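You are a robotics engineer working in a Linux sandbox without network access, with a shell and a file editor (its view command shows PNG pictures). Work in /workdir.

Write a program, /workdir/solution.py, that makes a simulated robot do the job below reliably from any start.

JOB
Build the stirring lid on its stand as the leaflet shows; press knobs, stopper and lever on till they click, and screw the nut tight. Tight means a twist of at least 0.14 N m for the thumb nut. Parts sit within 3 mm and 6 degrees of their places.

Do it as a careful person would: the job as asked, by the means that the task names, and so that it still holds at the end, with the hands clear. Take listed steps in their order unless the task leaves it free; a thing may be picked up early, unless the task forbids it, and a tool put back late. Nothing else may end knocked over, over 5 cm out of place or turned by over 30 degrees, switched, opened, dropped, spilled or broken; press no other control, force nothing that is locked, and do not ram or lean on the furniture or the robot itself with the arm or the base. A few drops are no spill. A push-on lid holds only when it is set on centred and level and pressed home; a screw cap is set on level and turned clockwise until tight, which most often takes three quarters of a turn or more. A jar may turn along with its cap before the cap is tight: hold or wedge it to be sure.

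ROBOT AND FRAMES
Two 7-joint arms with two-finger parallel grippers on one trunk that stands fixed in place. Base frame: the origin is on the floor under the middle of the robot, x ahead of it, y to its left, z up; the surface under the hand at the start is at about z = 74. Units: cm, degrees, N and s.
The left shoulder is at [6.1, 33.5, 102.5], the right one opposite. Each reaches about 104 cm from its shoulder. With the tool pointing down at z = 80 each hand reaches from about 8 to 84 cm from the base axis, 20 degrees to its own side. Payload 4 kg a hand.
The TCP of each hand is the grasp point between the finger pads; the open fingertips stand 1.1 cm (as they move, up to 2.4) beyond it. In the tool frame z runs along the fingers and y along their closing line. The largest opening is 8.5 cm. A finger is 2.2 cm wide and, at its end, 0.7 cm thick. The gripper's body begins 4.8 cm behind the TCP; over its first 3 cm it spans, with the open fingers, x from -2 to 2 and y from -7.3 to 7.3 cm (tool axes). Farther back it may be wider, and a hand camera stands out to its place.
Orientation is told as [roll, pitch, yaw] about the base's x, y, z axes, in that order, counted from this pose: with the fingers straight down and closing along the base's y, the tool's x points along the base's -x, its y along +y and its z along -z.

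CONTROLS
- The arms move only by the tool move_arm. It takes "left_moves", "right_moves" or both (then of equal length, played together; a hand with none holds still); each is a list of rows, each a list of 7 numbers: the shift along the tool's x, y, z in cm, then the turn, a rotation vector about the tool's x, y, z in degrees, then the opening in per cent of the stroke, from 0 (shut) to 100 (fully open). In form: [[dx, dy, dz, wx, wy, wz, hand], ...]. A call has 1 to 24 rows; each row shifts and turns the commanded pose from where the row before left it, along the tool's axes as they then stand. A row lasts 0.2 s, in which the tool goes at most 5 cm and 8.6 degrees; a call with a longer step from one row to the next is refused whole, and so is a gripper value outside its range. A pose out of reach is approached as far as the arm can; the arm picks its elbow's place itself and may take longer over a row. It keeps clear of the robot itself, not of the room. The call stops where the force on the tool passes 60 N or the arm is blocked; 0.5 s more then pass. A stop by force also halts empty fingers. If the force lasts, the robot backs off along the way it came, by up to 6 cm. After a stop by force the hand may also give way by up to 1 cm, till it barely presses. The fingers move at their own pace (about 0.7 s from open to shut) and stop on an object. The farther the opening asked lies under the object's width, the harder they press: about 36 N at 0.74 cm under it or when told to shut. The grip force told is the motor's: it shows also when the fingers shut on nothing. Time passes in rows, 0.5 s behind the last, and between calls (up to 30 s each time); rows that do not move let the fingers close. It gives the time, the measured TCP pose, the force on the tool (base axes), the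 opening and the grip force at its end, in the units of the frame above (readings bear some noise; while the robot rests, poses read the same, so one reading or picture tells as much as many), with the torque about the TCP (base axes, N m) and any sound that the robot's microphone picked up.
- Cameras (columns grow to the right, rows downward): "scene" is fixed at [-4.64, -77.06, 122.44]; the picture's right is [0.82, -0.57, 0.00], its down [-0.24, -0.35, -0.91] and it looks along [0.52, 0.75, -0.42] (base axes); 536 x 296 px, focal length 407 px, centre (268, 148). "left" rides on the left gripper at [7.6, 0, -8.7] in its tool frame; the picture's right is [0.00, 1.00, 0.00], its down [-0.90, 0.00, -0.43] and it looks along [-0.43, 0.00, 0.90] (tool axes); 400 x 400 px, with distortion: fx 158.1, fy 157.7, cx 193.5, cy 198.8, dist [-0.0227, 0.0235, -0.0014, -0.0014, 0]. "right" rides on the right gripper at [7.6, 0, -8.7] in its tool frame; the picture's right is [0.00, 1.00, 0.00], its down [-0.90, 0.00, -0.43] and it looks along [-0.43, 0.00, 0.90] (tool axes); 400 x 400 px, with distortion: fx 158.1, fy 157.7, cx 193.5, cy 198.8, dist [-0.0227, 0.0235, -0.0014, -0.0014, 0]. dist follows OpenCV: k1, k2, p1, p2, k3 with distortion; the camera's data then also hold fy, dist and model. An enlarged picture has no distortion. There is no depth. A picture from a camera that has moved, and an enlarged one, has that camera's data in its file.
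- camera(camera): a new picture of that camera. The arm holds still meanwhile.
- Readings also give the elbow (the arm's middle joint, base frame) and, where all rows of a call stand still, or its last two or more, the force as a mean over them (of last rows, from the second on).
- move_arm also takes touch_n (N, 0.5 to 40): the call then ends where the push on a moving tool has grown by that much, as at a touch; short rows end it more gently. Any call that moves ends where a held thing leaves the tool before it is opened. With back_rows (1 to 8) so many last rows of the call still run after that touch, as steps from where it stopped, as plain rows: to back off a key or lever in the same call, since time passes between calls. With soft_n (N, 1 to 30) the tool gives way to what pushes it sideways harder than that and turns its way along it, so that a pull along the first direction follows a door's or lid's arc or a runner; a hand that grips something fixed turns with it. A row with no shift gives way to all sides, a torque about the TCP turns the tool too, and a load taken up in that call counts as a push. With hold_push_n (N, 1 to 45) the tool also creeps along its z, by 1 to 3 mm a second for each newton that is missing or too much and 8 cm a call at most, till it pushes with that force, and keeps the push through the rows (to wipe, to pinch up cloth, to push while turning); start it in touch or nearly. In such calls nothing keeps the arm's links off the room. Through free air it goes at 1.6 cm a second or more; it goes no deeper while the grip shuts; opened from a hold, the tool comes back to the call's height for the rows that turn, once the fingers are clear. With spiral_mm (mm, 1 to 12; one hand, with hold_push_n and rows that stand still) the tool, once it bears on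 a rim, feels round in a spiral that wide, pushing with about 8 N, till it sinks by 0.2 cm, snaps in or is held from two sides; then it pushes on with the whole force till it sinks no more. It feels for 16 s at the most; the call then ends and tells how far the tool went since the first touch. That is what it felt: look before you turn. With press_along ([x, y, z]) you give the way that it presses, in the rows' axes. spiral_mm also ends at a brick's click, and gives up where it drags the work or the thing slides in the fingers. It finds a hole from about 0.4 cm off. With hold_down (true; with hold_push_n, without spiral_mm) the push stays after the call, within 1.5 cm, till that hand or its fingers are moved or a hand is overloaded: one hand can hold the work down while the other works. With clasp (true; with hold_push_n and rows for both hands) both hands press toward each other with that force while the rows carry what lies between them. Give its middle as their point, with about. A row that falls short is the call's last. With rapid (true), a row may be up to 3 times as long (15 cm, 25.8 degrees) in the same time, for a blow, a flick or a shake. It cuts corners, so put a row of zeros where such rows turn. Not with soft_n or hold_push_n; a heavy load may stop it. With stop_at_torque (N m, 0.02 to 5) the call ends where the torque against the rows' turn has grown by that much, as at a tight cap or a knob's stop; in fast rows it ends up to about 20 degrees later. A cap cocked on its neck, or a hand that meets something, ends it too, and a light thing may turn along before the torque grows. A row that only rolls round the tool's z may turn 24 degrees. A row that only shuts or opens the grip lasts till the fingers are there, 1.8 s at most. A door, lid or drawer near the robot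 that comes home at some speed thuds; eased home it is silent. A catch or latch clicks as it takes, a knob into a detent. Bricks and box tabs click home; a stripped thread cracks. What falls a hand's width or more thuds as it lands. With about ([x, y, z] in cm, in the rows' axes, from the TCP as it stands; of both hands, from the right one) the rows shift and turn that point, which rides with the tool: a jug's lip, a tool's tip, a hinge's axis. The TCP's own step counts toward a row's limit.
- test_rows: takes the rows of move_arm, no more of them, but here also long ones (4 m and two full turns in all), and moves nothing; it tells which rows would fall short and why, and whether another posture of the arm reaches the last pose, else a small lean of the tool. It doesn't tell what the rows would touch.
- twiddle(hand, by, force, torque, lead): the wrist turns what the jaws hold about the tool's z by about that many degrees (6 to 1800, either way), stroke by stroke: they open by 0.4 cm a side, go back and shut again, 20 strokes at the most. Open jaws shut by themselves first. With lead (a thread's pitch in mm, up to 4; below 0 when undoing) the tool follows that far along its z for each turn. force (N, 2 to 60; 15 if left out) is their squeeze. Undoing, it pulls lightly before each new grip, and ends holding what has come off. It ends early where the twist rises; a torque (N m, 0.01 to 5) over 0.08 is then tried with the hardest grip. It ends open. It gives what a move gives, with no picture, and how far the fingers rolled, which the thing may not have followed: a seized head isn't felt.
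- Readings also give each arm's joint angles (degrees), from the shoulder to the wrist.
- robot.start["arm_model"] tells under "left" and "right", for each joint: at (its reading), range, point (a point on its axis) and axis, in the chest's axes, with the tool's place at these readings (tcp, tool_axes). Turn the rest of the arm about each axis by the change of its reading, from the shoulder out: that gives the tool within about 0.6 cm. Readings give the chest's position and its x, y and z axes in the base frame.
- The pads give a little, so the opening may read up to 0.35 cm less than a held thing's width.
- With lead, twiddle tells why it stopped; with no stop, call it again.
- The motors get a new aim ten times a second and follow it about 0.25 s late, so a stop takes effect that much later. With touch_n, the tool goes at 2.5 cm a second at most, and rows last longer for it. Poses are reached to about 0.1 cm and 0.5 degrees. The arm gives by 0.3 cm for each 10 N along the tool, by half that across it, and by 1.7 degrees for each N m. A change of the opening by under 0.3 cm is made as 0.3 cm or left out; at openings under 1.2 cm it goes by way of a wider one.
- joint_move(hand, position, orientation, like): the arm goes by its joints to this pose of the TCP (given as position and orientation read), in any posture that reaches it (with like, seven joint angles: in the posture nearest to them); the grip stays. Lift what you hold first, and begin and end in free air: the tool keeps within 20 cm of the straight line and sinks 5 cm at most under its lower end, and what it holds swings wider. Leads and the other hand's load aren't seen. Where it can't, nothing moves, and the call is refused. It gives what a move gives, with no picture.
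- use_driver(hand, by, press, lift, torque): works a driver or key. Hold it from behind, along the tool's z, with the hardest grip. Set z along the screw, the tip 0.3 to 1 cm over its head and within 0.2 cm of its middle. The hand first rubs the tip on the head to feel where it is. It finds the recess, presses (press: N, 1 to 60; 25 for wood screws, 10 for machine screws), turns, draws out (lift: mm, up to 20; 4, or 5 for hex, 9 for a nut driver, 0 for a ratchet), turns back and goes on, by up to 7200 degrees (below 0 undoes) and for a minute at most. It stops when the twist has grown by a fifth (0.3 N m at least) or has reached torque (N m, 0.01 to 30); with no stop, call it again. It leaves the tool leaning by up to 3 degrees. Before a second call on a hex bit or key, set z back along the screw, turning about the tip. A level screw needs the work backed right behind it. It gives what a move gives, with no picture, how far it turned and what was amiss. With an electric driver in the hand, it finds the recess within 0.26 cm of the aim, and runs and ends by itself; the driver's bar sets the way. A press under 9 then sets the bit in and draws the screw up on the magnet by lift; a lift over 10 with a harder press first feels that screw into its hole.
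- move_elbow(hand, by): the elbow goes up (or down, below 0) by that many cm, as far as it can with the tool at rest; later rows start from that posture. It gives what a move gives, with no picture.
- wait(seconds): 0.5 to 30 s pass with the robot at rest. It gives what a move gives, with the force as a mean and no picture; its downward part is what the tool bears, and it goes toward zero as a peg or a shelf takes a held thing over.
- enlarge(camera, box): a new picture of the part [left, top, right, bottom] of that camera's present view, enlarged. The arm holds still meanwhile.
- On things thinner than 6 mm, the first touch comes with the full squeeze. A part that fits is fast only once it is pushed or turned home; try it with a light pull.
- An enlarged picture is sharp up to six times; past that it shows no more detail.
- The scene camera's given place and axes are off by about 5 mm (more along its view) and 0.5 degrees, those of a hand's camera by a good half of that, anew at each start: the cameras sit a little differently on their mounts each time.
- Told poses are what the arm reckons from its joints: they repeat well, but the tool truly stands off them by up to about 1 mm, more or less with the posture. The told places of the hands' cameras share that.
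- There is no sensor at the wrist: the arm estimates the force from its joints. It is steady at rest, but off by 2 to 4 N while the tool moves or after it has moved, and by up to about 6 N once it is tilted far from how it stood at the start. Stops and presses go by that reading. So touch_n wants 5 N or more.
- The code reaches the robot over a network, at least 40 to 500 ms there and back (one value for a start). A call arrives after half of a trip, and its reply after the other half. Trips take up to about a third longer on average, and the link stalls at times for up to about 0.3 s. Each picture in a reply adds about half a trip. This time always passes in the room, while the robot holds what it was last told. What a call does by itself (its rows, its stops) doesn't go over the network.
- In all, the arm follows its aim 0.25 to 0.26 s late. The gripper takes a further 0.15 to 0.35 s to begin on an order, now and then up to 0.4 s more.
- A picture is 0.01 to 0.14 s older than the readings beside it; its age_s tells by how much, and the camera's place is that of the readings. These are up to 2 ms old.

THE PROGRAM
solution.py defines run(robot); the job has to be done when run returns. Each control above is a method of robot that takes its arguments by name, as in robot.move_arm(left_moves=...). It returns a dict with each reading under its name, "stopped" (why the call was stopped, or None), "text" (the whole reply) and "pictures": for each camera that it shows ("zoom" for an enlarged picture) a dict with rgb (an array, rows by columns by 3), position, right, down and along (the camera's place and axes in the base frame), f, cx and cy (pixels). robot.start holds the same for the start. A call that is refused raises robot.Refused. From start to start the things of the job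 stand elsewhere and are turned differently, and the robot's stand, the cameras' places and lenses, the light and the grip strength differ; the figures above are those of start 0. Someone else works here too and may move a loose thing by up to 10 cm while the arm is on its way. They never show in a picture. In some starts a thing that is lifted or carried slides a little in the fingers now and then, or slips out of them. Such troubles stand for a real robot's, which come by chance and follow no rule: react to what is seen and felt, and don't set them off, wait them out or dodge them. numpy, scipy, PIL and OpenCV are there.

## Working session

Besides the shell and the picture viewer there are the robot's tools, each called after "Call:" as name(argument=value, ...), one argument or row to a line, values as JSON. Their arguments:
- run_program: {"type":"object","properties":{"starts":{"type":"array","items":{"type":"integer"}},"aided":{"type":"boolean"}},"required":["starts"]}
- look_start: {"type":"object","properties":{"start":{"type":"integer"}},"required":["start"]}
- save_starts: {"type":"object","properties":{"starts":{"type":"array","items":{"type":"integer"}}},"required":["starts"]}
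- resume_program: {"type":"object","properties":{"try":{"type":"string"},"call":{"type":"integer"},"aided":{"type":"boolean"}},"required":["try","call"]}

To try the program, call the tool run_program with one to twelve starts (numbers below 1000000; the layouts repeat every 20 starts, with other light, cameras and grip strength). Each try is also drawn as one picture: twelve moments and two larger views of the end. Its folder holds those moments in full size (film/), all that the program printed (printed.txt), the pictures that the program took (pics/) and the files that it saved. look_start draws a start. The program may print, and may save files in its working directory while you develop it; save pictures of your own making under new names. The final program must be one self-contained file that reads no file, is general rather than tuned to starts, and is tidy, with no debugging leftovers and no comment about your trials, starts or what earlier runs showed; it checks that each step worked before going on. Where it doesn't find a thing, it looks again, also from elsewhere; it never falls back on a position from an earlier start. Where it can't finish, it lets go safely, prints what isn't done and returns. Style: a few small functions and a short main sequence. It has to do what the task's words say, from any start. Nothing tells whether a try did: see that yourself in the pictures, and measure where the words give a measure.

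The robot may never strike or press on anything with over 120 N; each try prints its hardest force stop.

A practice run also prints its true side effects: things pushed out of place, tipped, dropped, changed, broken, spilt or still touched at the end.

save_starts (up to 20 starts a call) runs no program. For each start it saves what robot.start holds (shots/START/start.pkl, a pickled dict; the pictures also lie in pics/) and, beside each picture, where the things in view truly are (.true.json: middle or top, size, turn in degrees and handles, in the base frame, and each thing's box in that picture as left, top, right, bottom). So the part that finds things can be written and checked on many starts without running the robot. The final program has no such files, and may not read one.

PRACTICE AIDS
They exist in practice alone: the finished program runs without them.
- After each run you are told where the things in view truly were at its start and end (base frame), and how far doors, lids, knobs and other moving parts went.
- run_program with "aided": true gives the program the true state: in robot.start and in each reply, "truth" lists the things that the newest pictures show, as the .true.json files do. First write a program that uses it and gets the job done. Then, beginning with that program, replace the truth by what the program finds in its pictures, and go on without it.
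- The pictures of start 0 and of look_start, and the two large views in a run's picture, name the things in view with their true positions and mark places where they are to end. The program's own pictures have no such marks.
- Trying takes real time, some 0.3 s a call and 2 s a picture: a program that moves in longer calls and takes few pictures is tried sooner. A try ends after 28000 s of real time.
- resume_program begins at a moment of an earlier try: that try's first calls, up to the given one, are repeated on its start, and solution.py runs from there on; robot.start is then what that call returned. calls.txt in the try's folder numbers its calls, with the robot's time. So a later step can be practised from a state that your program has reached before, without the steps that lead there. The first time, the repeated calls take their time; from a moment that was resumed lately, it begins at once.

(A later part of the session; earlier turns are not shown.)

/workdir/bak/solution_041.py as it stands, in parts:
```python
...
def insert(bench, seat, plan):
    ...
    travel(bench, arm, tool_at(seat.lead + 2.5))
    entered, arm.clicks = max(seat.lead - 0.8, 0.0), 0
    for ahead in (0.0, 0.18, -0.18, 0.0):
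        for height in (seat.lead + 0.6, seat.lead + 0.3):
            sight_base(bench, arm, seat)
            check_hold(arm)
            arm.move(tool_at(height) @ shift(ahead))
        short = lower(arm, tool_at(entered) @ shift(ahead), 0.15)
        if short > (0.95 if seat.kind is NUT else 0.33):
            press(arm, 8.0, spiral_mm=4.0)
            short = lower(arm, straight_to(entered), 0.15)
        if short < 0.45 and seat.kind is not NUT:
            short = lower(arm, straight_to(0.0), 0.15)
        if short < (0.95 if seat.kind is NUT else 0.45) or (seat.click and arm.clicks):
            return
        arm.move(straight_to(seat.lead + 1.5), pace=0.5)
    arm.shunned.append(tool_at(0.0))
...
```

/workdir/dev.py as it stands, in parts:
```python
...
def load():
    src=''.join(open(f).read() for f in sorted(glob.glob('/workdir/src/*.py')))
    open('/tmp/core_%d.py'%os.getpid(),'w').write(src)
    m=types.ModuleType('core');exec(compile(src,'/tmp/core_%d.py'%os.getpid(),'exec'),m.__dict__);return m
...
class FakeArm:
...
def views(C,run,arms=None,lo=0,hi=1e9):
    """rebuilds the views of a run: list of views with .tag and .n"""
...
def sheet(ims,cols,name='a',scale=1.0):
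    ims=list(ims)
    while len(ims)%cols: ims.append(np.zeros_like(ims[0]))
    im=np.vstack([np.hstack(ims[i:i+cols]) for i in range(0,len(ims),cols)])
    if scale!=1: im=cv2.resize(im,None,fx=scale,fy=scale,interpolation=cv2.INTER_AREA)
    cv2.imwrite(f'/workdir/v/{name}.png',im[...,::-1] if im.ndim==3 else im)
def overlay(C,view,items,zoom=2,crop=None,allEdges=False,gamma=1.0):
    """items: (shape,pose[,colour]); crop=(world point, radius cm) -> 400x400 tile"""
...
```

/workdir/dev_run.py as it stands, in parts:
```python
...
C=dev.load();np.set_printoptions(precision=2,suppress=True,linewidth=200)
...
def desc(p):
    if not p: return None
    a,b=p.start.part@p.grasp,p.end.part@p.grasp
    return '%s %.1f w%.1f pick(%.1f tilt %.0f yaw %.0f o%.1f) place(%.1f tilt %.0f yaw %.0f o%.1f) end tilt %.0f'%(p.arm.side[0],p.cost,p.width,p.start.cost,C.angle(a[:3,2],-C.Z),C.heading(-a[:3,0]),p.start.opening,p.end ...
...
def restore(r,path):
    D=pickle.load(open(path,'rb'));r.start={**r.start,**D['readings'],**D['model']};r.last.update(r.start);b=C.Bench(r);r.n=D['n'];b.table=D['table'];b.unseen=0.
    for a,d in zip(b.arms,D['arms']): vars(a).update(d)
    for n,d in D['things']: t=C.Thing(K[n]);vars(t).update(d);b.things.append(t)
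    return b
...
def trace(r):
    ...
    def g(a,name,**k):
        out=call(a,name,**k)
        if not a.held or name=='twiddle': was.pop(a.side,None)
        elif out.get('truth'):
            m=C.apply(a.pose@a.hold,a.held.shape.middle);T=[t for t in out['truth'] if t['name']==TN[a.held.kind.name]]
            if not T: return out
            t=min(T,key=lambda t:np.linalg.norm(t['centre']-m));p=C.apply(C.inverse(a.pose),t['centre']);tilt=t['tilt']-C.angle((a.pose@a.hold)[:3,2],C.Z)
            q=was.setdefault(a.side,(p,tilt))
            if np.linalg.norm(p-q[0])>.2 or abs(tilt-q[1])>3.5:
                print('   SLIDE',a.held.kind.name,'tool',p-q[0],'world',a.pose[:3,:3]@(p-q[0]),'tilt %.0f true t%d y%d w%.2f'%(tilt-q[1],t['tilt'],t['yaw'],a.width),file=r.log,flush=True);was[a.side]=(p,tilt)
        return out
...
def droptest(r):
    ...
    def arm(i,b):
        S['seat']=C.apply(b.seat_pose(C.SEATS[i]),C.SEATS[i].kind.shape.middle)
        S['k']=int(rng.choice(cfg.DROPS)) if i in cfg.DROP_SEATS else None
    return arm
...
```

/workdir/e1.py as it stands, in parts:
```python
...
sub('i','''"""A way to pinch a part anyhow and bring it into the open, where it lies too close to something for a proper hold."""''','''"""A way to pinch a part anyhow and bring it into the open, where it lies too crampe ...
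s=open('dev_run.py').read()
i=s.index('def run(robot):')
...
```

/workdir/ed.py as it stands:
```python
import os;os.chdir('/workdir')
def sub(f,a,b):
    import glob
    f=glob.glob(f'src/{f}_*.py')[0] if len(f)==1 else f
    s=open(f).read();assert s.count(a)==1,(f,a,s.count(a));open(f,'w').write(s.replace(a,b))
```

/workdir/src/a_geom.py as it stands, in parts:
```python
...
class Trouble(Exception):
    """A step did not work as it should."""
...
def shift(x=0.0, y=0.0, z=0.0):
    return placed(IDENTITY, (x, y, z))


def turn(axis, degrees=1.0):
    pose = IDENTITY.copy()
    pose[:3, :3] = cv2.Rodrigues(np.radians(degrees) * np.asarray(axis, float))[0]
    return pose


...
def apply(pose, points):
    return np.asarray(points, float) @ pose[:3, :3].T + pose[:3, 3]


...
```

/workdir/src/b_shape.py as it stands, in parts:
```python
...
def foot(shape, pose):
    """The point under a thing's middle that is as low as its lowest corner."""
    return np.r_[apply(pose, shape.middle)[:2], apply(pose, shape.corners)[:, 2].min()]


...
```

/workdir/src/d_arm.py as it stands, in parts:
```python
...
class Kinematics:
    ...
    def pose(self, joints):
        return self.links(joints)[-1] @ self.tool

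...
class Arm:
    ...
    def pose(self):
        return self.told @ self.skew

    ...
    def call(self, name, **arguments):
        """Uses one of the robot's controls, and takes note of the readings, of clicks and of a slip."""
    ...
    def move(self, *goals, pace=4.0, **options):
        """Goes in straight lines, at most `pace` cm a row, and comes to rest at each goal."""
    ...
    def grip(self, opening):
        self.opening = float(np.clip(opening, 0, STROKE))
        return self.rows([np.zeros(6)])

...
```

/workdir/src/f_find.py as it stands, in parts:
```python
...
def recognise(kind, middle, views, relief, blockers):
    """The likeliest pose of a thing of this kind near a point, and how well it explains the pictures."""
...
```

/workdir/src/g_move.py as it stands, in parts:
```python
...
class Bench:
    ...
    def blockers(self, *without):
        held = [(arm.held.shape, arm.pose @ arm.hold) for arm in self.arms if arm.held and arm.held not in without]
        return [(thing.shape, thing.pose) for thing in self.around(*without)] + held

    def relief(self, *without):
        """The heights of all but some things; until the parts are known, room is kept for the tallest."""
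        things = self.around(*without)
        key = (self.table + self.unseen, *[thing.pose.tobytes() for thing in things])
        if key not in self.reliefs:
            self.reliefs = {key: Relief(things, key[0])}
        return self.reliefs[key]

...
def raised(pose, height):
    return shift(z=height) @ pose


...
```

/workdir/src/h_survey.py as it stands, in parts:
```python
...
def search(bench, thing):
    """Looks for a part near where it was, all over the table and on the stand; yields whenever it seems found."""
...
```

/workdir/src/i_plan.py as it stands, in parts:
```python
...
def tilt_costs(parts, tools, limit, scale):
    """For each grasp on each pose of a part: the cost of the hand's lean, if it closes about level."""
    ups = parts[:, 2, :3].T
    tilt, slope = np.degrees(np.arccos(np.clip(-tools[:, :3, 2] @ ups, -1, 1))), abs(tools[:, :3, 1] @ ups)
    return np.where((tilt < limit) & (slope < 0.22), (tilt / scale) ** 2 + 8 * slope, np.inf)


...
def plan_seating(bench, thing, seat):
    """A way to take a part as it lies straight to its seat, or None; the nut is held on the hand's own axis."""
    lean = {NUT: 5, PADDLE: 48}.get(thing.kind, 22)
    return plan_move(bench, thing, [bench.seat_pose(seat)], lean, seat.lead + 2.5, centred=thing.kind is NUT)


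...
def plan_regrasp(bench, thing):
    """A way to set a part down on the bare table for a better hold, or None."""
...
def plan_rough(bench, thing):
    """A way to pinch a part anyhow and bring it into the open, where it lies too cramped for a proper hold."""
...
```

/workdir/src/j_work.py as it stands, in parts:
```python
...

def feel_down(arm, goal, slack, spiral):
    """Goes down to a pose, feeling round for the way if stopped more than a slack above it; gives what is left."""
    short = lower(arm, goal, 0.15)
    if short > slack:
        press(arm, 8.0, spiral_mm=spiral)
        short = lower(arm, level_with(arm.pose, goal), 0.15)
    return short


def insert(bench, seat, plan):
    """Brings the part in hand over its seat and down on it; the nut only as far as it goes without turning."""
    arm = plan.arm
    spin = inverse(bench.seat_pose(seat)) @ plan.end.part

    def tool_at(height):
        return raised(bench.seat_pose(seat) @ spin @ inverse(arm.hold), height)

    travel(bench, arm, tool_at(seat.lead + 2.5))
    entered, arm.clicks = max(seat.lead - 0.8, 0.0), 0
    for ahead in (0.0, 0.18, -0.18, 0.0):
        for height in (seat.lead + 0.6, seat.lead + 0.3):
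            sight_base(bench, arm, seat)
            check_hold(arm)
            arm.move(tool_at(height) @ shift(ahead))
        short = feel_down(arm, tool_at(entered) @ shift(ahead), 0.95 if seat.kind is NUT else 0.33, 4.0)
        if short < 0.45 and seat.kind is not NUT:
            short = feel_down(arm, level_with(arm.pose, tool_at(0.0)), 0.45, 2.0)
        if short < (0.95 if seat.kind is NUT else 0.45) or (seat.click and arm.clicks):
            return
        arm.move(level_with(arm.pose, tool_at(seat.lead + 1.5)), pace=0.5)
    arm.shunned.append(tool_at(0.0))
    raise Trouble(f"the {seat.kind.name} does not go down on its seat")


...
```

```bash
cd /workdir; grep spiral runs/046_start40/calls.log | sed 's/.*spiral_mm=4.0//; s/stopped in row 3 (right hand)://; s/the commanded pose is now the measured one//; s/the right tool went since the first touch//' | cut -c1-220
```

```text
 -> [47.81,4.05,87.11] [-0.3,-0.5,15.0] [0.9,-0.3,1.2] 1.39  it sank and bears again, or is held from two sides;  : [-0.36, -0.02, -3.2]
 -> [47.68,4.3,87.1] [-0.2,-0.2,16.1] [1.2,0.0,1.4] 1.39  it sank and bears again, or is held from two sides;  : [-0.19, 0.48, -3.19]
 -> [47.49,4.22,90.31] [-0.2,-0.4,16.5] [2.4,-1.4,0.3] 1.39  it sank and bears again, or is held from two sides;  : [-0.63, -0.03, -0.87]
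 -> [47.87,3.71,87.08] [-0.1,-0.7,16.5] [1.5,-0.2,0.7] 1.35  it sank and bears again, or is held from two sides;  : [0.23, -0.61, -3.2]
 -> [48.11,3.83,90.28] [0.0,-0.5,15.7] [1.1,-1.5,1.2] 1.35  it sank and bears again, or is held from two sides;  : [0.18, -0.42, -0.88]
 -> [48.1,4.18,87.07] [0.0,-0.8,15.7] [2.4,-1.3,2.7] 1.35  it sank and bears again, or is held from two sides;  : [-0.07, 0.32, -3.18]
 -> [47.86,3.94,87.07] [-0.3,0.0,15.6] [1.4,-0.7,2.0] 1.35  it sank and bears again, or is held from two sides;  : [0.14, -0.26, -4.08]
 -> [47.93,4.31,90.26] [-0.4,-0.4,15.1] [1.6,-0.7,1.7] 1.35  it sank and bears again, or is held from two sides;  : [-0.08, 0.46, -0.9]
 -> [47.76,3.98,87.07] [-0.3,-0.7,15.1] [0.8,0.1,1.1] 1.35  it sank and bears again, or is held from two sides;  : [-0.24, -0.39, -3.18]
```

```bash
cd /workdir; python - <<'E'
from ed import sub
sub('j','''def feel_down(arm, goal, slack, spiral):''','''def feel_down(arm, goal, slack):''')
sub('j','spiral_mm=spiral','spiral_mm=4.0')
sub('j','0.95 if seat.kind is NUT else 0.33, 4.0)','0.95 if seat.kind is NUT else 0.33)')
sub('j','tool_at(0.0)), 0.45, 2.0)','tool_at(0.0)), 0.45)')
sub('dev_run.py','''        out=call(a,name,**k)
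        if S['k'] is not None and a.held and name in''','''        out=call(a,name,**k)
        if getattr(cfg,'LID',0):
            if S['k'] is not None and a.held and r.tag=='sight_base':
                S['k']=None;d=C.turn(C.Z,rng.uniform(0,360))[:3,0]*rng.uniform(.3,5.5);up=C.raised(a.pose,max(rng.uniform(0,2),S['top']-C.foot(a.held.shape,a.pose@a.hold)[2]))
                a.move(up,C.shift(*d)@up)
                was=a.opening;print('   DROP',a.held.kind.name,d,C.apply(a.pose@a.hold,a.held.shape.middle),file=r.log)
                a.grip(a.width+1.0);a.grip(0 if was==0 else was);raise C.Trouble('it was dropped for the test')
            return out
        if S['k'] is not None and a.held and name in''')
sub('dev_run.py','''        S['k']=int(rng''','''        S['top']=b.table+15.2
        S['k']=int(rng''')
E
cat > cfg.py <<'E'
RESUME=None
UNTIL=16
TAGS='survey find_fixture find_leaflet take_stock search examine close_on take check_hold let_go set_down insert sight_base travel glance put_away straighten push_home plan_rough locate fetch screw_down unscrew confirm fasten restock recover'.split()
DROPS=[0]
LID=1
DROP_SEATS={2,5,7,8,9,10,12,13,14,15}
E
cat ev.py
```

```text
"""ev.py run [seat [maxlines]] : troubles per seat, or the notes of one seat"""
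import sys,re,glob,collections
for run in sorted(glob.glob('/workdir/runs/'+sys.argv[1]+'*')):
    cur=-1;out=[];T=collections.OrderedDict();n='0'
    for l in open(run+'/calls.log'):
        l=l.rstrip();w=l.split()
        if l.startswith('====='): cur=int(w[1])
        if w[0].isdigit(): n=w[0]
        if len(sys.argv)>2:
            if cur==int(sys.argv[2]) and not w[0].isdigit(): out.append(n+' '+l.strip()[:170])
        elif 'TROUBLE' in l: T.setdefault((cur,' '.join(w[2:])[:70]),[]).append(n)
    print(run[14:],'last seat',cur,l[:20],*['\n   %d %s @%s'%(*k,','.join(v[:4])) for k,v in T.items()])
    print(*out[:int(sys.argv[3]) if len(sys.argv)>3 else 40],sep='\n',end='\n' if out else '')
```

Call:
run_program(
  starts=[39,44],
  aided=true,
)

```text
start 39: the program ran to its end; ended at 5224 s after 3568 calls; force stops 0; side effects: none; picture: runs/047_start39/film.png
truly, at the start (base frame, cm): stirring paddle middle [52.3, 15.9, 81.9], turned -88.0 degrees; pouring lid middle [37.4, 25.0, 76.6], turned -35.0 degrees; spout shutter middle [42.5, -19.7, 76.4], turned -117.0 degrees; short spring middle [45.3, -25.8, 75.8], turned 57.0 degrees; link frame middle [51.9, 26.7, 76.3], turned -88.0 degrees; shaft seal middle [33.2, -25.5, 75.6], turned 19.0 degrees; long spring middle [39.6, -23.8, 76.1], turned -7.0 degrees; thrust washer middle [47.4, -17.7, 76.1], turned -90.0 degrees; drive bar middle [52.4, -20.0, 75.7], turned -90.0 degrees; clamp knob middle [36.0, -14.6, 75.9], turned 39.0 degrees; clamp knob middle [47.8, -21.0, 75.9], turned 89.0 degrees; clamp knob middle [49.1, -25.9, 75.9], turned -138.0 degrees; clamp knob middle [36.4, -35.2, 75.9], turned -19.0 degrees; vent stopper middle [34.0, -19.5, 75.8], turned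 126.0 degrees; thumb lever middle [52.4, -31.0, 76.7], turned -90.0 degrees; thumb nut middle [33.1, -31.4, 76.0], turned -180.0 degrees
truly, at the end (base frame, cm): stirring paddle middle [47.9, -0.9, 81.8], turned -90.0 degrees; pouring lid middle [47.9, -3.5, 82.9], turned -90.0 degrees; spout shutter middle [34.8, -0.8, 75.0], turned -167.0 degrees; short spring middle [47.9, -10.1, 84.0], turned 166.0 degrees; link frame middle [48.1, 1.3, 83.8], turned -97.0 degrees; shaft seal middle [47.8, -0.9, 84.0], turned 95.0 degrees; long spring middle [47.9, -0.9, 85.3], turned -13.0 degrees; thrust washer middle [50.7, 0.7, 83.6], turned 33.0 degrees; drive bar middle [47.8, -0.9, 86.7], turned 90.0 degrees; clamp knob middle [44.0, 2.1, 83.8], turned 173.0 degrees; clamp knob middle [51.6, 2.2, 83.8], turned 165.0 degrees; clamp knob middle [51.7, -3.8, 83.8], turned 132.0 degrees; clamp knob middle [56.2, -3.4, 75.0], turned -114.0 degrees; vent stopper middle [51.4, -0.8, 83.9], turned 118.0 degrees; thumb lever middle [47.8, -8.0, 84.3], turned -91.0 degrees; thumb nut middle [47.8, -0.9, 88.5], turned 80.0 degrees
FAILED 5 the knob does not get to its place
FAILED 7 the shutter does not get to its place
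FAILED 12 the link frame does not get to its place
FAILED 13 the washer does not get to its place

start 44: the program ran to its end; ended at 6670 s after 4568 calls; force stops 0; side effects: none; picture: runs/047_start44/film.png
truly, at the start (base frame, cm): stirring paddle middle [51.4, 21.1, 81.9], turned -86.0 degrees; pouring lid middle [37.8, 30.1, 76.6], turned -5.0 degrees; spout shutter middle [47.9, -19.2, 76.4], turned 31.0 degrees; short spring middle [45.1, -24.2, 75.8], turned -45.0 degrees; link frame middle [50.6, 31.9, 76.3], turned -86.0 degrees; shaft seal middle [34.0, -33.5, 74.4], turned 14.0 degrees; long spring middle [39.6, -16.0, 76.1], turned 162.0 degrees; thrust washer middle [47.4, -12.7, 76.1], turned -90.0 degrees; drive bar middle [52.4, -15.0, 75.7], turned -90.0 degrees; clamp knob middle [40.8, -11.1, 75.9], turned 22.0 degrees; clamp knob middle [36.5, -19.3, 75.9], turned -82.0 degrees; clamp knob middle [48.7, -23.9, 75.9], turned 90.0 degrees; clamp knob middle [36.4, -21.8, 75.9], turned 168.0 degrees; vent stopper middle [58.6, -30.6, 74.6], turned 41.0 degrees; thumb lever middle [52.4, -26.0, 76.7], turned -90.0 degrees; thumb nut middle [28.4, -24.9, 74.8], turned 80.0 degrees
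truly, at the end (base frame, cm): stirring paddle middle [47.8, 3.9, 81.8], turned -89.0 degrees; pouring lid middle [47.8, 1.3, 82.9], turned -89.0 degrees; spout shutter middle [47.7, 8.0, 84.6], turned -89.0 degrees; short spring middle [48.0, -5.2, 84.0], turned 70.0 degrees; link frame middle [43.4, 7.8, 82.9], turned -101.0 degrees; shaft seal middle [47.7, 3.9, 84.0], turned 21.0 degrees; long spring middle [47.8, 3.9, 85.3], turned -172.0 degrees; thrust washer middle [46.9, 1.9, 83.0], turned -95.0 degrees; drive bar middle [47.7, 3.9, 86.7], turned 90.0 degrees; clamp knob middle [43.9, 6.9, 83.8], turned -178.0 degrees; clamp knob middle [51.5, 7.0, 83.8], turned 141.0 degrees; clamp knob middle [51.6, 1.0, 83.8], turned 105.0 degrees; clamp knob middle [45.0, -2.5, 76.0], turned -86.0 degrees; vent stopper middle [51.4, 4.0, 83.9], turned 0.0 degrees; thumb lever middle [51.1, -6.9, 75.9], turned -92.0 degrees; thumb nut middle [45.3, 3.5, 83.8], turned -129.0 degrees
FAILED 5 the knob does not get to its place
FAILED 9 the lever does not get to its place
FAILED 12 the link frame does not get to its place
FAILED 13 the washer does not get to its place
FAILED 15 the thumb nut does not get to its place
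```

```bash
cd /workdir; python ev.py 047; grep -H "DROP\|STATE" runs/047*/calls.log | cut -c14-130 | sed 's/.calls.log//' | grep -B1 DROP | grep -v "^--" | paste - - | sed 's/start[0-9]*: *DROP/ /; s/cpu [0-9]*//'
```

```text
047_start39 last seat 15 cpu 1339 
   2 it was dropped for the test @251 
   2 the knob lies where it cannot be taken @381 
   5 the knob lies where it cannot be taken @671,725,775,827 
   5 the knob does not get to its place @1041 
   7 it was dropped for the test @1132 
   7 the shutter is not to be seen @1489 
   7 the fingers met something beside the shutter @1635,1692,1779,1831 
   7 the shutter does not get to its place @1950 
   8 it was dropped for the test @1975 
   9 it was dropped for the test @2109 
   10 it was dropped for the test @2239 
   12 it was dropped for the test @2373 
   12 the link frame lies where it cannot be taken @2458,2501,2545,2589 
   12 the link frame does not get to its place @2721 
   13 it was dropped for the test @2749 
   13 the washer lies where it cannot be taken @2796,2840,2884,2928 
   13 the washer is not to be seen @3306 
   13 the washer does not get to its place @3306 
   14 it was dropped for the test @3326 
   15 it was dropped for the test @3455
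047_start44 last seat 15 cpu 1394 
   2 it was dropped for the test @227 
   5 it was dropped for the test @606 
   5 the knob lies where it cannot be taken @657,706,755,804 
   5 the knob does not get to its place @951 
   7 it was dropped for the test @1045 
   7 the shutter is not to be seen @1354 
   8 it was dropped for the test @1724 
   9 it was dropped for the test @1816 
   9 the lever lies where it cannot be taken @1864,1911,1958,2005 
   9 the lever does not get to its place @2146 
   9 the lever is not where it was @2164,2176,2188,2199 
   10 it was dropped for the test @2239 
   10 the seal slipped in the fingers @2358,2414 
   12 it was dropped for the test @2552 
   12 the link frame lies where it cannot be taken @2597,2640,2684,2728 
   12 the link frame does not get to its place @2857 
   13 it was dropped for the test @2886 
   13 the washer is not where it was @3019,3116,3302,3407 
   13 the washer lies where it cannot be taken @3497 
   13 the fingers met something beside the washer @3597 
   13 the washer is not to be seen @3964 
   13 the washer does not get to its place @3964 
   14 it was dropped for the test @3989 
   15 it was dropped for the test @4234 
   15 the thumb nut lies where it cannot be taken @4282,4325,4368,4411 
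   15 the thumb nut does not get to its place @4540 
   15 the lever is not where it was @4557
t39:STATE 2 call 160 	t39:   DROP knob [ 0.45 -0.4   0.  ] [52.24 -4.21 90.13]
t39:STATE 7 call 1103 	t39:   DROP shutter [1.58 3.99 0.  ] [49.74  7.11 90.48]
t39:STATE 8 call 1950 	t39:   DROP short spring [-1.29  0.36  0.  ] [46.48 -9.83 89.68]
t39:STATE 9 call 2086 	t39:   DROP lever [0.07 0.89 0.  ] [48.01 -7.09 90.58]
t39:STATE 10 call 2207 	t39:   DROP seal [-2.88 -0.78  0.  ] [45.17 -1.69 92.36]
t39:STATE 12 call 2349 	t39:   DROP link frame [1.43 2.3  0.  ] [49.3   1.16 89.51]
t39:STATE 13 call 2721 	t39:   DROP washer [2.21 1.6  0.  ] [50.19  0.72 92.24]
t39:STATE 14 call 3306 	t39:   DROP drive bar [-2.76 -0.54  0.  ] [45.24 -1.45 91.65]
t39:STATE 15 call 3428 	t39:   DROP thumb nut [0.28 0.41 0.  ] [48.31 -0.26 93.01]
t44:STATE 2 call 161 	t44:   DROP knob [0.95 2.85 0.  ] [52.69  3.94 90.22]
t44:STATE 5 call 518 	t44:   DROP knob [ 0.79 -3.52  0.  ] [45.03 -2.37 90.26]
t44:STATE 7 call 1014 	t44:   DROP shutter [ 0.78 -2.08  0.  ] [48.88  6.   90.5 ]
t44:STATE 8 call 1699 	t44:   DROP short spring [1.19 4.85 0.  ] [49.09 -0.25 89.77]
t44:STATE 9 call 1796 	t44:   DROP lever [ 3.06 -4.48  0.  ] [51.19 -7.59 90.72]
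t44:STATE 10 call 2211 	t44:   DROP seal [-1.98  4.61  0.  ] [46.12  8.55 91.59]
t44:STATE 12 call 2527 	t44:   DROP link frame [-3.09  2.13  0.  ] [44.92  5.87 90.53]
t44:STATE 13 call 2857 	t44:   DROP washer [ 0.33 -0.53  0.  ] [48.4   3.4  92.89]
t44:STATE 14 call 3964 	t44:   DROP drive bar [ 0.68 -1.41  0.  ] [48.72  2.59 92.49]
t44:STATE 15 call 4101 	t44:   DROP thumb nut [-2.29 -0.68  0.  ] [45.43  3.46 93.28]
```

```bash
cd /workdir; cat > t19.py <<'E'
"""rebuild the bench at a failed recovery: case = (run, seat, call of trouble)"""
import dev,dev_run,pickle,numpy as np,types,sys,re
C=dev_run.C
def case(run,seat,call,name=None):
    D=pickle.load(open(f'runs/{run}/state_{seat}.pkl','rb'))
    r=types.SimpleNamespace(start=pickle.load(open('shots/0/start.pkl','rb')),last={})
    b=dev_run.restore(r,f'runs/{run}/state_{seat}.pkl');A={a.side:a for a in b.arms}
    F={k:dev.FakeArm(k) for k in A}
    for k in A: F[k].mount,F[k].skew,F[k].balance=A[k].mount,A[k].skew,A[k].balance
    V,_=dev.views(C,'runs/'+run,F,call-14,call);V=[v for v in V if v.tag=='examine'][-3:]
    kind=C.SEATS[seat].kind;n=0
    for l in open(f'runs/{run}/calls.log'):
        w=l.split()
        if w[0].isdigit(): n=int(w[0])
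        if n>call: break
        if w[0]=='recognise' and kind.name in l: m=np.array(re.search(r'\[(.*?)\]',l).group(1).split(),float);line=l.strip()
    t=min((t for t in b.all(kind) if not t.fitted),key=lambda t:np.inf if t.pose is None else -t.pose[2,2]);t.pose=None
    t.pose,share=C.recognise(kind,m,V,b.relief(),b.blockers())
    return b,t,V,line,share
CASES=[('047_start39',2,381),('047_start39',5,671),('047_start39',7,1628),('047_start39',12,2458),('047_start39',13,2796),('047_start44',5,657),('047_start44',9,1864),('047_start44',12,2597),('047_start44',13,3497),('047_start44',15,4282)]
if __name__=='__main__':
    ims=[];out={}
    for c in CASES:
        b,t,V,line,share=case(*c);print(c,line,'| %.2f'%share,dev_run.ps(t.pose,t.shape));out[c]=t.pose
        ims+=[dev.overlay(C,v,[(t.shape,t.pose)],crop=(t.middle,t.shape.radius+3),zoom=2)[::1] for v in V[:2]]
    import cv2
    dev.sheet([cv2.resize(i,(300,300),interpolation=cv2.INTER_AREA) for i in ims],4);pickle.dump(out,open('cases.pkl','wb'))
E
python t19.py
```

```text
('047_start39', 2, 381) recognise knob 0.37 [56.2  -3.67 74.95] t180.0 y-172.6 ERR [-0.   -0.27 -0.05] true t180 y-114 | 0.37 [56.2  -3.67 74.95] t180.0 y-172.9
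('047_start39', 5, 671) recognise knob 0.41 [56.24 -3.58 75.19] t134.7 y150.2 ERR [ 0.04 -0.18  0.19] true t180 y-114 | 0.40 [56.18 -3.6  75.63] t169.8 y-169.8
('047_start39', 7, 1628) recognise shutter 0.37 [49.56 13.92 76.13] t112.6 y92.1 ERR [ 0.06  0.12 -0.07] true t113 y-88 | 0.36 [49.56 13.92 76.13] t112.6 y92.1
('047_start39', 12, 2458) recognise link frame 0.79 [48.09  1.08 83.76] t9.9 y77.5 ERR [ 0.09  0.08 -0.04] true t10 y-103 | 0.79 [48.09  1.08 83.76] t9.9 y77.5
('047_start39', 13, 2796) recognise washer 0.43 [50.45  0.84 83.41] t56.4 y-60.1 ERR [-0.25  0.14 -0.29] true t43 y34 | 0.39 [50.61  0.84 83.52] t23.3 y-3.8
('047_start44', 5, 657) recognise knob 0.83 [45.04 -2.52 76.02] t0.0 y-29.9 ERR [ 0.04 -0.02  0.02] true t0 y-86 | 0.83 [45.04 -2.52 76.02] t0.0 y14.8
('047_start44', 9, 1864) recognise lever 0.79 [51.1  -6.84 75.87] t20.3 y-91.4 ERR [ 0.    0.06 -0.03] true t18 y-92 | 0.79 [51.1  -6.84 75.87] t20.3 y-91.4
('047_start44', 12, 2597) recognise link frame 0.78 [44.85  5.72 83.65] t14.6 y93.4 ERR [-0.05  0.12 -0.05] true t15 y-87 | 0.78 [44.85  5.72 83.65] t14.6 y93.4
('047_start44', 13, 3497) recognise washer 0.45 [41.93  6.21 82.3 ] t90.0 y-6.9 ERR [-5.07  4.01 -0.7 ] true t180 y-93 | 0.47 [41.8   6.75 82.87] t86.5 y81.6
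('047_start44', 15, 4282) recognise thumb nut 0.58 [45.29  3.58 83.77] t10.1 y14.5 ERR [-0.01  0.08 -0.03] true t10 y-129 | 0.57 [45.3   3.58 83.73] t10.4 y9.5
```

View /workdir/v/a.png

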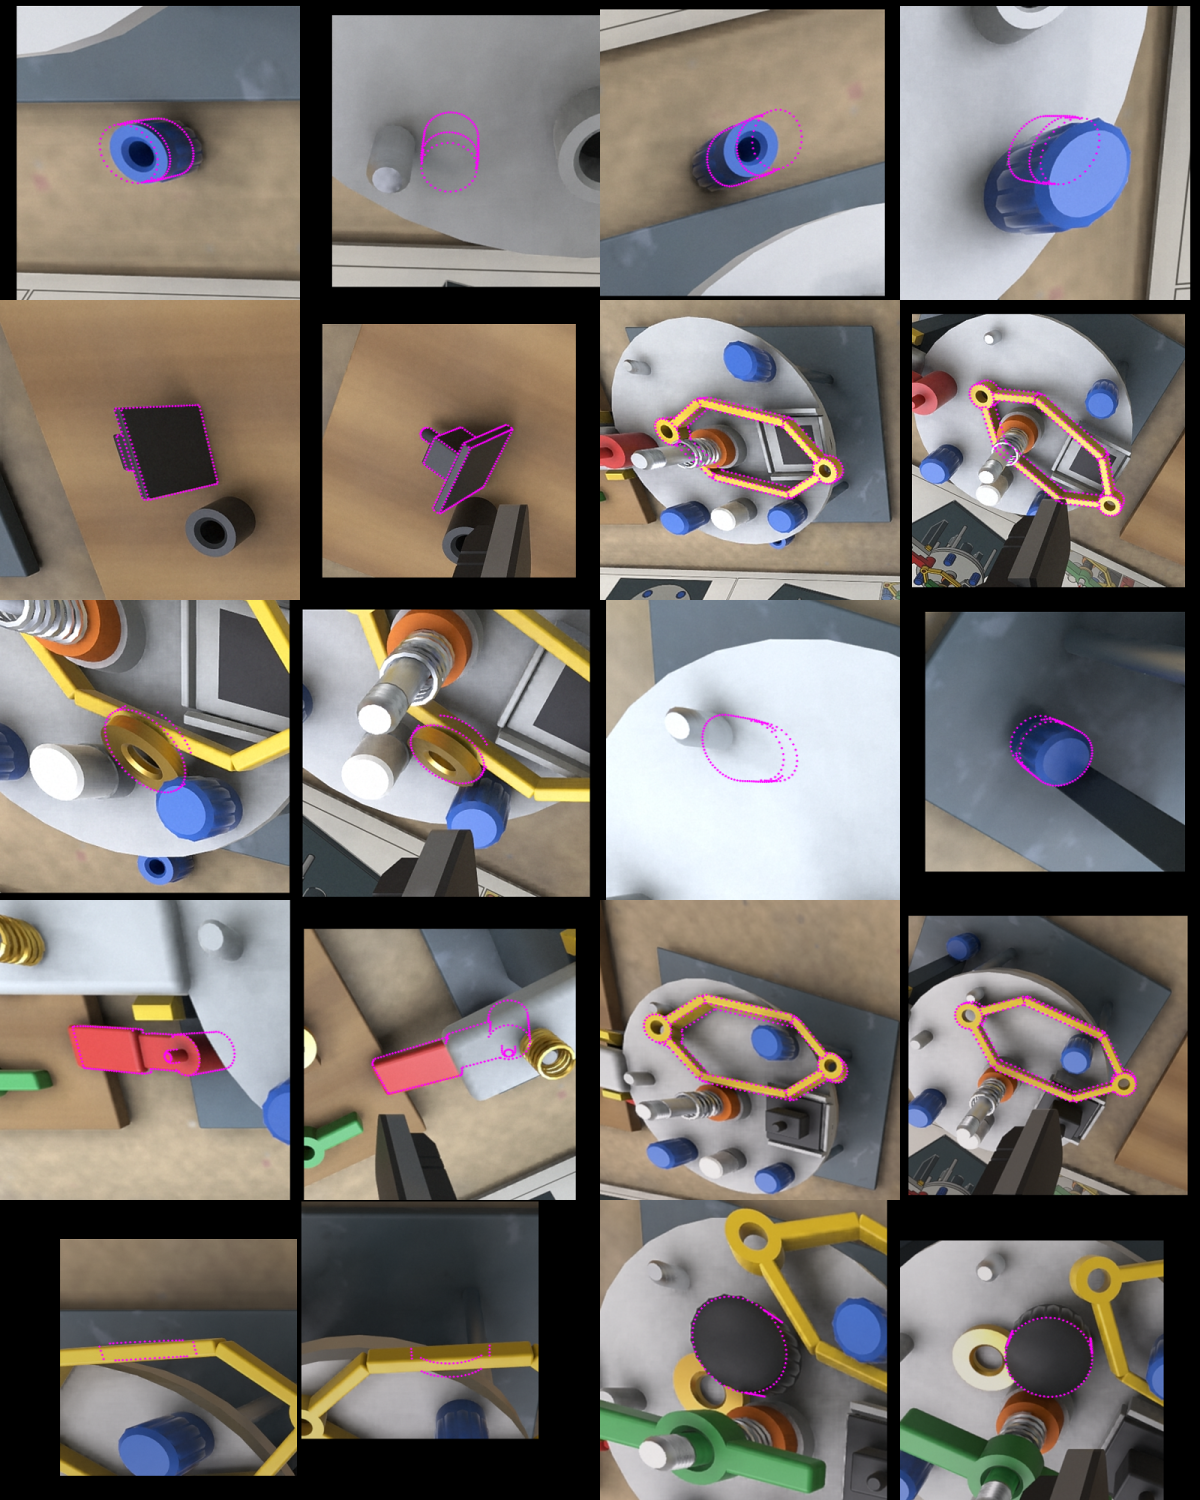

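```bash
cd /workdir; python ev.py 047_start39 7 60 | sed -n 1,200p | grep -v "fit lid" | cut -c1-170 | tail -42; grep -A3 "^1634 " runs/047_start39/calls.log | cut -c1-250
```

```text
1195 recognise shutter 0.04 [48.52  7.58 78.87] t59.1 y-51.6 ERR [-0.98 -6.22  2.67] true t113 y-88
1214 recognise shutter 0.21 [42.47  4.9  76.22] t0.0 y90.2 ERR [-7.03 -8.9   0.02] true t113 y-88
1214 recognise shutter 0.03 [42.52 -4.54 80.56] t122.3 y-175.1 ERR [ -6.98 -18.34   4.36] true t113 y-88
1214 recognise shutter 0.05 [42.98  0.67 77.16] t120.2 y90.1 ERR [ -6.52 -13.13   0.96] true t113 y-88
1214 recognise shutter 0.34 [49.77 13.99 76.09] t114.4 y66.8 ERR [ 0.27  0.19 -0.11] true t113 y-88
1214 recognise shutter 0.07 [52.72 16.29 76.77] t76.3 y33.2 ERR [3.22 2.49 0.57] true t113 y-88
1214 recognise shutter 0.13 [50.23  3.88 78.05] t62.4 y43.3 ERR [ 0.73 -9.92  1.85] true t113 y-88
1214 recognise shutter 0.06 [42.18 -5.98 79.78] t68.5 y-94.6 ERR [ -7.32 -19.78   3.58] true t113 y-88
1214 recognise shutter 0.00 [53.92  5.91 75.59] t0.0 y0.0 ERR [ 4.42 -7.89 -0.61] true t113 y-88
1221 recognise shutter 0.34 [49.56 13.9  76.17] t112.5 y92.1 ERR [ 0.06  0.1  -0.03] true t113 y-88
1235 recognise shutter 0.32 [49.56 13.82 76.11] t112.6 y91.8 ERR [ 0.06  0.02 -0.09] true t113 y-88
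1252 recognise shutter 0.19 [42.44  5.41 74.67] t0.0 y90.0 ERR [-7.06 -8.39 -1.53] true t113 y-88
1252 recognise shutter 0.00 [58.58 -0.65 70.76] t119.0 y-83.8 ERR [  9.08 -14.45  -5.44] true t113 y-88
1252 recognise shutter 0.14 [53.29 -9.37 76.22] t0.0 y-0.5 ERR [  3.79 -23.17   0.02] true t113 y-88
1252 recognise shutter 0.11 [ 24.47 -11.38  77.6 ] t121.0 y-89.5 ERR [-25.03 -25.18   1.4 ] true t113 y-88
1252 recognise shutter 0.00 [24.27 -2.36 77.52] t0.0 y90.0 ERR [-25.23 -16.16   1.32] true t113 y-88
1252 recognise shutter 0.15 [42.54 -9.38 76.22] t0.0 y0.2 ERR [ -6.96 -23.18   0.02] true t113 y-88
1252 recognise shutter 0.27 [49.36 13.19 77.44] t126.2 y63.2 ERR [-0.14 -0.61  1.24] true t113 y-88
1252 recognise shutter 0.00 [48.56 -9.16 75.75] t0.0 y90.0 ERR [ -0.94 -22.96  -0.45] true t113 y-88
1268 recognise shutter 0.49 [42.24  3.97 75.44] t121.0 y-88.1 ERR [-7.26 -9.83 -0.76] true t113 y-88
1268 recognise shutter 0.17 [53.23 -9.5  76.22] t0.0 y-0.3 ERR [  3.73 -23.3    0.02] true t113 y-88
1268 recognise shutter 0.12 [56.13 -3.34 75.74] t63.9 y69.2 ERR [  6.63 -17.14  -0.46] true t113 y-88
1268 recognise shutter 0.10 [ 23.82 -12.62  76.2 ] t18.7 y-171.0 ERR [-25.68 -26.42   0.  ] true t113 y-88
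1268 recognise shutter 0.26 [42.41 -8.83 74.74] t119.0 y-179.8 ERR [ -7.09 -22.63  -1.46] true t113 y-88
1268 recognise shutter 0.00 [ 21.9  -23.39  71.9 ] t0.0 y90.0 ERR [-27.6  -37.19  -4.3 ] true t113 y-88
1268 recognise shutter 0.00 [ 25.82 -33.1   80.27] t0.0 y90.0 ERR [-23.68 -46.9    4.07] true t113 y-88
1268 recognise shutter 0.00 [47.43 -1.85 76.54] t0.0 y0.0 ERR [ -2.07 -15.65   0.34] true t113 y-88
1278 recognise shutter 0.07 [42.36  3.21 76.22] t0.0 y0.2 ERR [ -7.14 -10.59   0.02] true t113 y-88
1291 recognise shutter 0.05 [42.41  3.37 76.22] t0.0 y0.1 ERR [ -7.09 -10.43   0.02] true t113 y-88
1310 recognise shutter 0.14 [42.46 -3.99 76.22] t0.0 y174.8 ERR [ -7.04 -17.79   0.02] true t113 y-88
1310 recognise shutter 0.19 [25.42 11.38 79.28] t144.2 y3.2 ERR [-24.08  -2.42   3.08] true t113 y-88
1310 recognise shutter 0.14 [42.44  5.01 76.22] t0.0 y89.8 ERR [-7.06 -8.79  0.02] true t113 y-88
1310 recognise shutter 0.00 [25.46  1.99 79.84] t0.0 y90.0 ERR [-24.04 -11.81   3.64] true t113 y-88
1310 recognise shutter 0.00 [25.18 20.29 79.01] t0.0 y0.0 ERR [-24.32   6.49   2.81] true t113 y-88
1310 recognise shutter 0.21 [25.42 11.07 80.06] t114.7 y17.6 ERR [-24.08  -2.73   3.86] true t113 y-88
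1310 recognise shutter 0.00 [49.37  4.85 74.9 ] t0.0 y90.0 ERR [-0.13 -8.95 -1.3 ] true t113 y-88
1310 recognise shutter 0.23 [49.56 13.94 76.19] t112.6 y93.7 ERR [ 0.06  0.14 -0.01] true t113 y-88
1326 recognise shutter 0.39 [49.6  13.75 75.99] t110.6 y90.4 ERR [ 0.1  -0.05 -0.21] true t113 y-88
1326 recognise shutter 0.21 [42.12 -4.43 75.87] t121.0 y81.8 ERR [ -7.38 -18.23  -0.33] true t113 y-88
1326 recognise shutter 0.00 [25.18 13.37 79.31] t0.0 y90.0 ERR [-24.32  -0.43   3.11] true t113 y-88
1326 recognise shutter 0.00 [25.58 31.85 79.92] t0.0 y90.0 ERR [-23.92  18.05   3.72] true t113 y-88
1326 recognise shutter 0.13 [25.37 22.87 80.02] t111.6 y0.3 ERR [-24.13   9.07   3.82] true t113 y-88
1634 close_on move_arm r=(11,[-0.33,-0.03,2.42,0.25,0.04,0.41],28.2) touch_n=6.0 -> [49.62,12.86,80.2] [0.0,7.6,-87.4] [0.4,1.0,0.1] 2.4 stopped in row 6 (right hand): the force on the tool changed by as much as was asked; the commanded pose now lies
   lower 1.86
1635 close_on move_arm r=(2,[0.24,-0.03,-2.12,0.15,0.04,0.41],28.2) -> [49.55,12.78,82.27] [-0.4,7.7,-88.0] [0.6,3.8,-1.2] 2.4 
   TROUBLE close_on the fingers met something beside the shutter
```

```bash
cd /workdir; python ev.py 047_start44 7 60 | grep -v "fit lid" | cut -c1-170 | head -40
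```

```text
047_start44 last seat 15 cpu 1394
1014 ===== 7 shutter
1027 recognise shutter 0.67 [ 47.94 -19.21  76.5 ] t0.0 y31.3 ERR [ 0.04 -0.01  0.1 ] true t0 y31
1027 plan_move l 0.3 w1.2 pick(0.1 tilt 0 yaw 31 o2.4) place(0.2 tilt 0 yaw 90 o2.4) end tilt 0
1034 refit shutter 0.69 [ 47.9  -19.07  76.5 ] t0.0 y31.4 moved [-0.04  0.14 -0.  ] ERR [-0.    0.13  0.1 ] true t0 y31
1036 lower -0.07
1039 seen_in_hand shutter [ 48.08 -18.97  79.9 ] t2.3 y32.4 moved [ 0.16  0.11 -0.12] ERR [ 0.18  0.23 -0.1 ] true t0 y31
1043 DROP shutter [ 0.78 -2.08  0.  ] [48.88  6.   90.5 ]
1044 SLIDE shutter tool [-1.    0.58  6.36] world [-0.48  0.76 -6.4 ] tilt 117 true t117 y-112 w2.20
1045 TROUBLE sight_base it was dropped for the test
1081 recognise shutter 0.23 [42.34  9.62 74.81] t119.0 y0.6 ERR [-6.16  3.12 -9.39] true t117 y-112
1081 recognise shutter 0.09 [26.2  18.98 80.28] t123.8 y119.3 ERR [-22.3   12.48  -3.92] true t117 y-112
1081 recognise shutter 0.06 [41.93  0.26 74.22] t121.0 y67.5 ERR [-6.57 -6.24 -9.98] true t117 y-112
1081 recognise shutter 0.02 [54.91 -3.77 74.06] t119.4 y-178.5 ERR [  6.41 -10.27 -10.14] true t117 y-112
1081 recognise shutter 0.06 [42.62 -0.72 74.8 ] t11.9 y5.6 ERR [-5.88 -7.22 -9.4 ] true t117 y-112
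1081 recognise shutter 0.00 [23.92  6.56 75.8 ] t0.0 y90.0 ERR [-24.58   0.06  -8.4 ] true t117 y-112
1081 recognise shutter 0.00 [22.59 29.54 73.38] t0.0 y0.0 ERR [-25.91  23.04 -10.82] true t117 y-112
1081 recognise shutter 0.10 [25.52 19.39 80.34] t68.0 y-90.4 ERR [-22.98  12.89  -3.86] true t117 y-112
1090 recognise shutter 0.31 [48.53  6.66 84.18] t117.0 y67.8 ERR [ 0.03  0.16 -0.02] true t117 y-112
1103 recognise shutter 0.34 [48.56  6.54 84.29] t116.6 y67.6 ERR [0.06 0.04 0.09] true t117 y-112
1122 recognise shutter 0.22 [42.45  9.9  76.3 ] t0.0 y0.1 ERR [-6.05  3.4  -7.9 ] true t117 y-112
1122 recognise shutter 0.05 [43.1   0.28 79.7 ] t28.0 y90.7 ERR [-5.4  -6.22 -4.5 ] true t117 y-112
1122 recognise shutter 0.07 [42.75 -3.92 75.86] t68.8 y88.9 ERR [ -5.75 -10.42  -8.34] true t117 y-112
1122 recognise shutter 0.12 [44.56 -3.62 75.94] t121.0 y-89.6 ERR [ -3.94 -10.12  -8.26] true t117 y-112
1122 recognise shutter 0.10 [42.31  6.81 82.4 ] t67.6 y-101.9 ERR [-6.19  0.31 -1.8 ] true t117 y-112
1122 recognise shutter 0.06 [51.16 21.6  76.05] t121.0 y26.6 ERR [ 2.66 15.1  -8.15] true t117 y-112
1122 recognise shutter 0.16 [47.89  8.35 83.03] t130.6 y-166.5 ERR [-0.61  1.85 -1.17] true t117 y-112
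1122 recognise shutter 0.00 [ 47.53 -28.87  76.67] t0.0 y135.0 ERR [ -0.97 -35.37  -7.53] true t117 y-112
1122 recognise shutter 0.16 [43.2   8.11 81.9 ] t128.0 y176.3 ERR [-5.3   1.61 -2.3 ] true t117 y-112
1122 recognise shutter 0.03 [42.27 -1.13 82.42] t54.0 y-129.4 ERR [-6.23 -7.63 -1.78] true t117 y-112
1122 recognise shutter 0.09 [41.85 10.56 75.42] t124.5 y-158.0 ERR [-6.65  4.06 -8.78] true t117 y-112
1122 recognise shutter 0.23 [61.36  1.92 76.51] t130.0 y39.5 ERR [12.86 -4.58 -7.69] true t117 y-112
1122 recognise shutter 0.20 [60.89  5.81 79.89] t60.9 y80.7 ERR [12.39 -0.69 -4.31] true t117 y-112
1122 recognise shutter 0.08 [42.81 -1.49 80.33] t4.0 y89.2 ERR [-5.69 -7.99 -3.87] true t117 y-112
1122 recognise shutter 0.29 [ 65.22 -12.    79.5 ] t119.8 y92.7 ERR [ 16.72 -18.5   -4.7 ] true t117 y-112
1122 recognise shutter 0.16 [ 63.99 -12.26  80.06] t119.0 y-47.1 ERR [ 15.49 -18.76  -4.14] true t117 y-112
1122 recognise shutter 0.00 [43.4  -2.05 91.13] t118.9 y142.9 ERR [-5.1  -8.55  6.93] true t117 y-112
1122 recognise shutter 0.38 [48.46  6.62 84.19] t119.0 y69.2 ERR [-0.04  0.12 -0.01] true t117 y-112
1122 recognise shutter 0.00 [42.96  9.96 87.23] t0.0 y90.0 ERR [-5.54  3.46  3.03] true t117 y-112
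1122 recognise shutter 0.42 [48.59  6.69 83.59] t119.0 y69.3 ERR [ 0.09  0.19 -0.61] true t117 y-112
```

```bash
cd /workdir; grep -h "shutter" runs/0*/calls.log | grep -o "true t[0-9]*" | sort | uniq -c | sort -k3 | tr '\n' ' '; echo; grep -h "SLIDE shutter" runs/0*/calls.log | grep -o "true t[0-9]*" | tr '\n' ' '; cat > t20.py <<'E'
import t19,pickle,time,sys,numpy as np,dev_run,types
C=t19.C;P=pickle.load(open('cases.pkl','rb'))
def bench(run,seat):
    r=types.SimpleNamespace(start=pickle.load(open('shots/0/start.pkl','rb')),last={})
    b=dev_run.restore(r,f'runs/{run}/state_{seat}.pkl');kind=C.SEATS[seat].kind
    return b,min((t for t in b.all(kind) if not t.fitted),key=lambda t:np.inf if t.pose is None else -t.pose[2,2])
def plans(b,t,seat):
    t0=time.time();p=C.plan_seating(b,t,C.SEATS[seat]);how='seat'
    if not p: p=C.plan_regrasp(b,t);how='regrasp'
    if not p:
        try: p=C.plan_rough(b,t);how='rough'
        except C.Trouble: how='NONE'
    return how,p,time.time()-t0
if __name__=='__main__':
  for i,(c,pose) in enumerate(P.items()):
    if i in(1,4,8,9): continue
    b,t=bench(*c[:2]);t.pose=pose;how,p,dt=plans(b,t,c[1])
    print(c,t.kind.name,how,dev_run.desc(p),'%.0fs'%dt)
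E
python t20.py
```

```text
    291 true t0      16 true t1     155 true t113       1 true t114     239 true t117       2 true t119       1 true t120       1 true t122       5 true t2       1 true t3       1 true t36      19 true t4       1 true t6      13 true t7 
true t0 true t0 true t4 true t0 true t7 true t0 true t0 true t4 true t0 true t0 true t0 true t113 true t117 true t117 true t113 true t0 ('047_start39', 2, 381) knob NONE None 13s
('047_start39', 7, 1628) shutter regrasp r 2.1 w1.2 pick(0.4 tilt 8 yaw -88 o2.4) place(0.2 tilt 16 yaw 165 o2.4) end tilt 121 19s
('047_start39', 12, 2458) link frame NONE None 2s
('047_start44', 5, 657) knob NONE None 9s
('047_start44', 9, 1864) lever NONE None 1s
('047_start44', 12, 2597) link frame NONE None 0s
```

```bash
cd /workdir; cp -r src bak/src_047; python - <<'E'
from ed import sub
sub('e','''spins=2, rests=[turn(X, 119), turn(Y, 121)], leans=[turn(X, 60), turn(Y, 60)],
    stands=[IDENTITY, turn(X, 35), turn(Y, 35), turn(X, 119), turn(Y, 121)],''','''spins=2, rests=[turn(X, 113), turn(Y, 116)], leans=[turn(X, 60), turn(Y, 60)],
    stands=[IDENTITY, turn(X, 35), turn(Y, 35), turn(X, 115), turn(Y, 118)],''')
sub('e','''    spins=2, flips=True, leans=SIDES[:1], grips=[((0, 0, 0.35), Y, 4.2, (1.5, 0, 0.35))])''',
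'''    spins=2, flips=True, leans=[turn(X, 40), SIDES[0]],
    grips=[((x, 0, 0.35), Y, 4.2, (0.8 if x else 1.5, 0, 0.35)) for x in (0, 1.4)]
    + [((0.7, 1.9, 0.35), Y, 0.4, (1.0, 0, 0.35)), ((4.5, 0, 0.35), Y, 1.3, (0.3, 0, 0.35))])''')
sub('e','''    grips=[((0, 0, 1.2), Y, 1.6, (0, 0, 0.95)), ((2.5, 0, 1.8), X, 6.6, (0, 0.3, 0.5))])''',
'''    grips=[((0, 0, 1.2), Y, 1.6, (0, 0, 0.95)), ((2.5, 0, 1.8), X, 6.6, (0, 0.3, 0.5)),
           ((4.8, 0, 2.1), Y, 1.75, (0.9, 0, 0.27))])''')
sub('i','''def tilt_costs(parts, tools, limit, scale):
    """For each grasp on each pose of a part: the cost of the hand's lean, if it closes about level."""
    ups = parts[:, 2, :3].T
    tilt, slope = np.degrees(np.arccos(np.clip(-tools[:, :3, 2] @ ups, -1, 1))), abs(tools[:, :3, 1] @ ups)
    return np.where((tilt < limit) & (slope < 0.22), (tilt / scale) ** 2 + 8 * slope, np.inf)
''','''def tilt_costs(parts, tools, limit, scale, steepest):
    """For each grasp on each pose of a part: the cost of the hand's lean, and of the slope along which it closes."""
    ups = parts[:, 2, :3].T
    tilt, slope = np.degrees(np.arccos(np.clip(-tools[:, :3, 2] @ ups, -1, 1))), abs(tools[:, :3, 1] @ ups)
    return np.where((tilt < limit) & (slope < steepest), (tilt / scale) ** 2 + 8 * slope, np.inf)
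''')
sub('i','''    taking, leaving = tilt_costs(starts, tools[first], 68, 45), tilt_costs(ends, tools[first], lean, 0.6 * lean)
''','''    taking = tilt_costs(starts, tools[first], 68, 45, 0.22 if kind.round else 0.5)
    leaving = tilt_costs(ends, tools[first], lean, 0.6 * lean, 0.22)
''')
E
python t20.py
```

```text
('047_start39', 2, 381) knob NONE None 13s
('047_start39', 7, 1628) shutter regrasp r 1.9 w1.2 pick(0.4 tilt 8 yaw -88 o2.4) place(0.2 tilt 13 yaw 165 o2.4) end tilt 118 19s
('047_start39', 12, 2458) link frame seat r 4.0 w1.3 pick(1.3 tilt 10 yaw -102 o2.5) place(0.1 tilt 0 yaw -89 o2.5) end tilt 180 0s
('047_start44', 5, 657) knob NONE None 9s
('047_start44', 9, 1864) lever seat r 5.1 w1.8 pick(0.9 tilt 20 yaw -91 o2.4) place(0.1 tilt 0 yaw -90 o3.0) end tilt 0 0s
('047_start44', 12, 2597) link frame seat l 5.8 w1.3 pick(2.4 tilt 15 yaw 93 o2.5) place(0.2 tilt 0 yaw 90 o2.5) end tilt 180 1s
```

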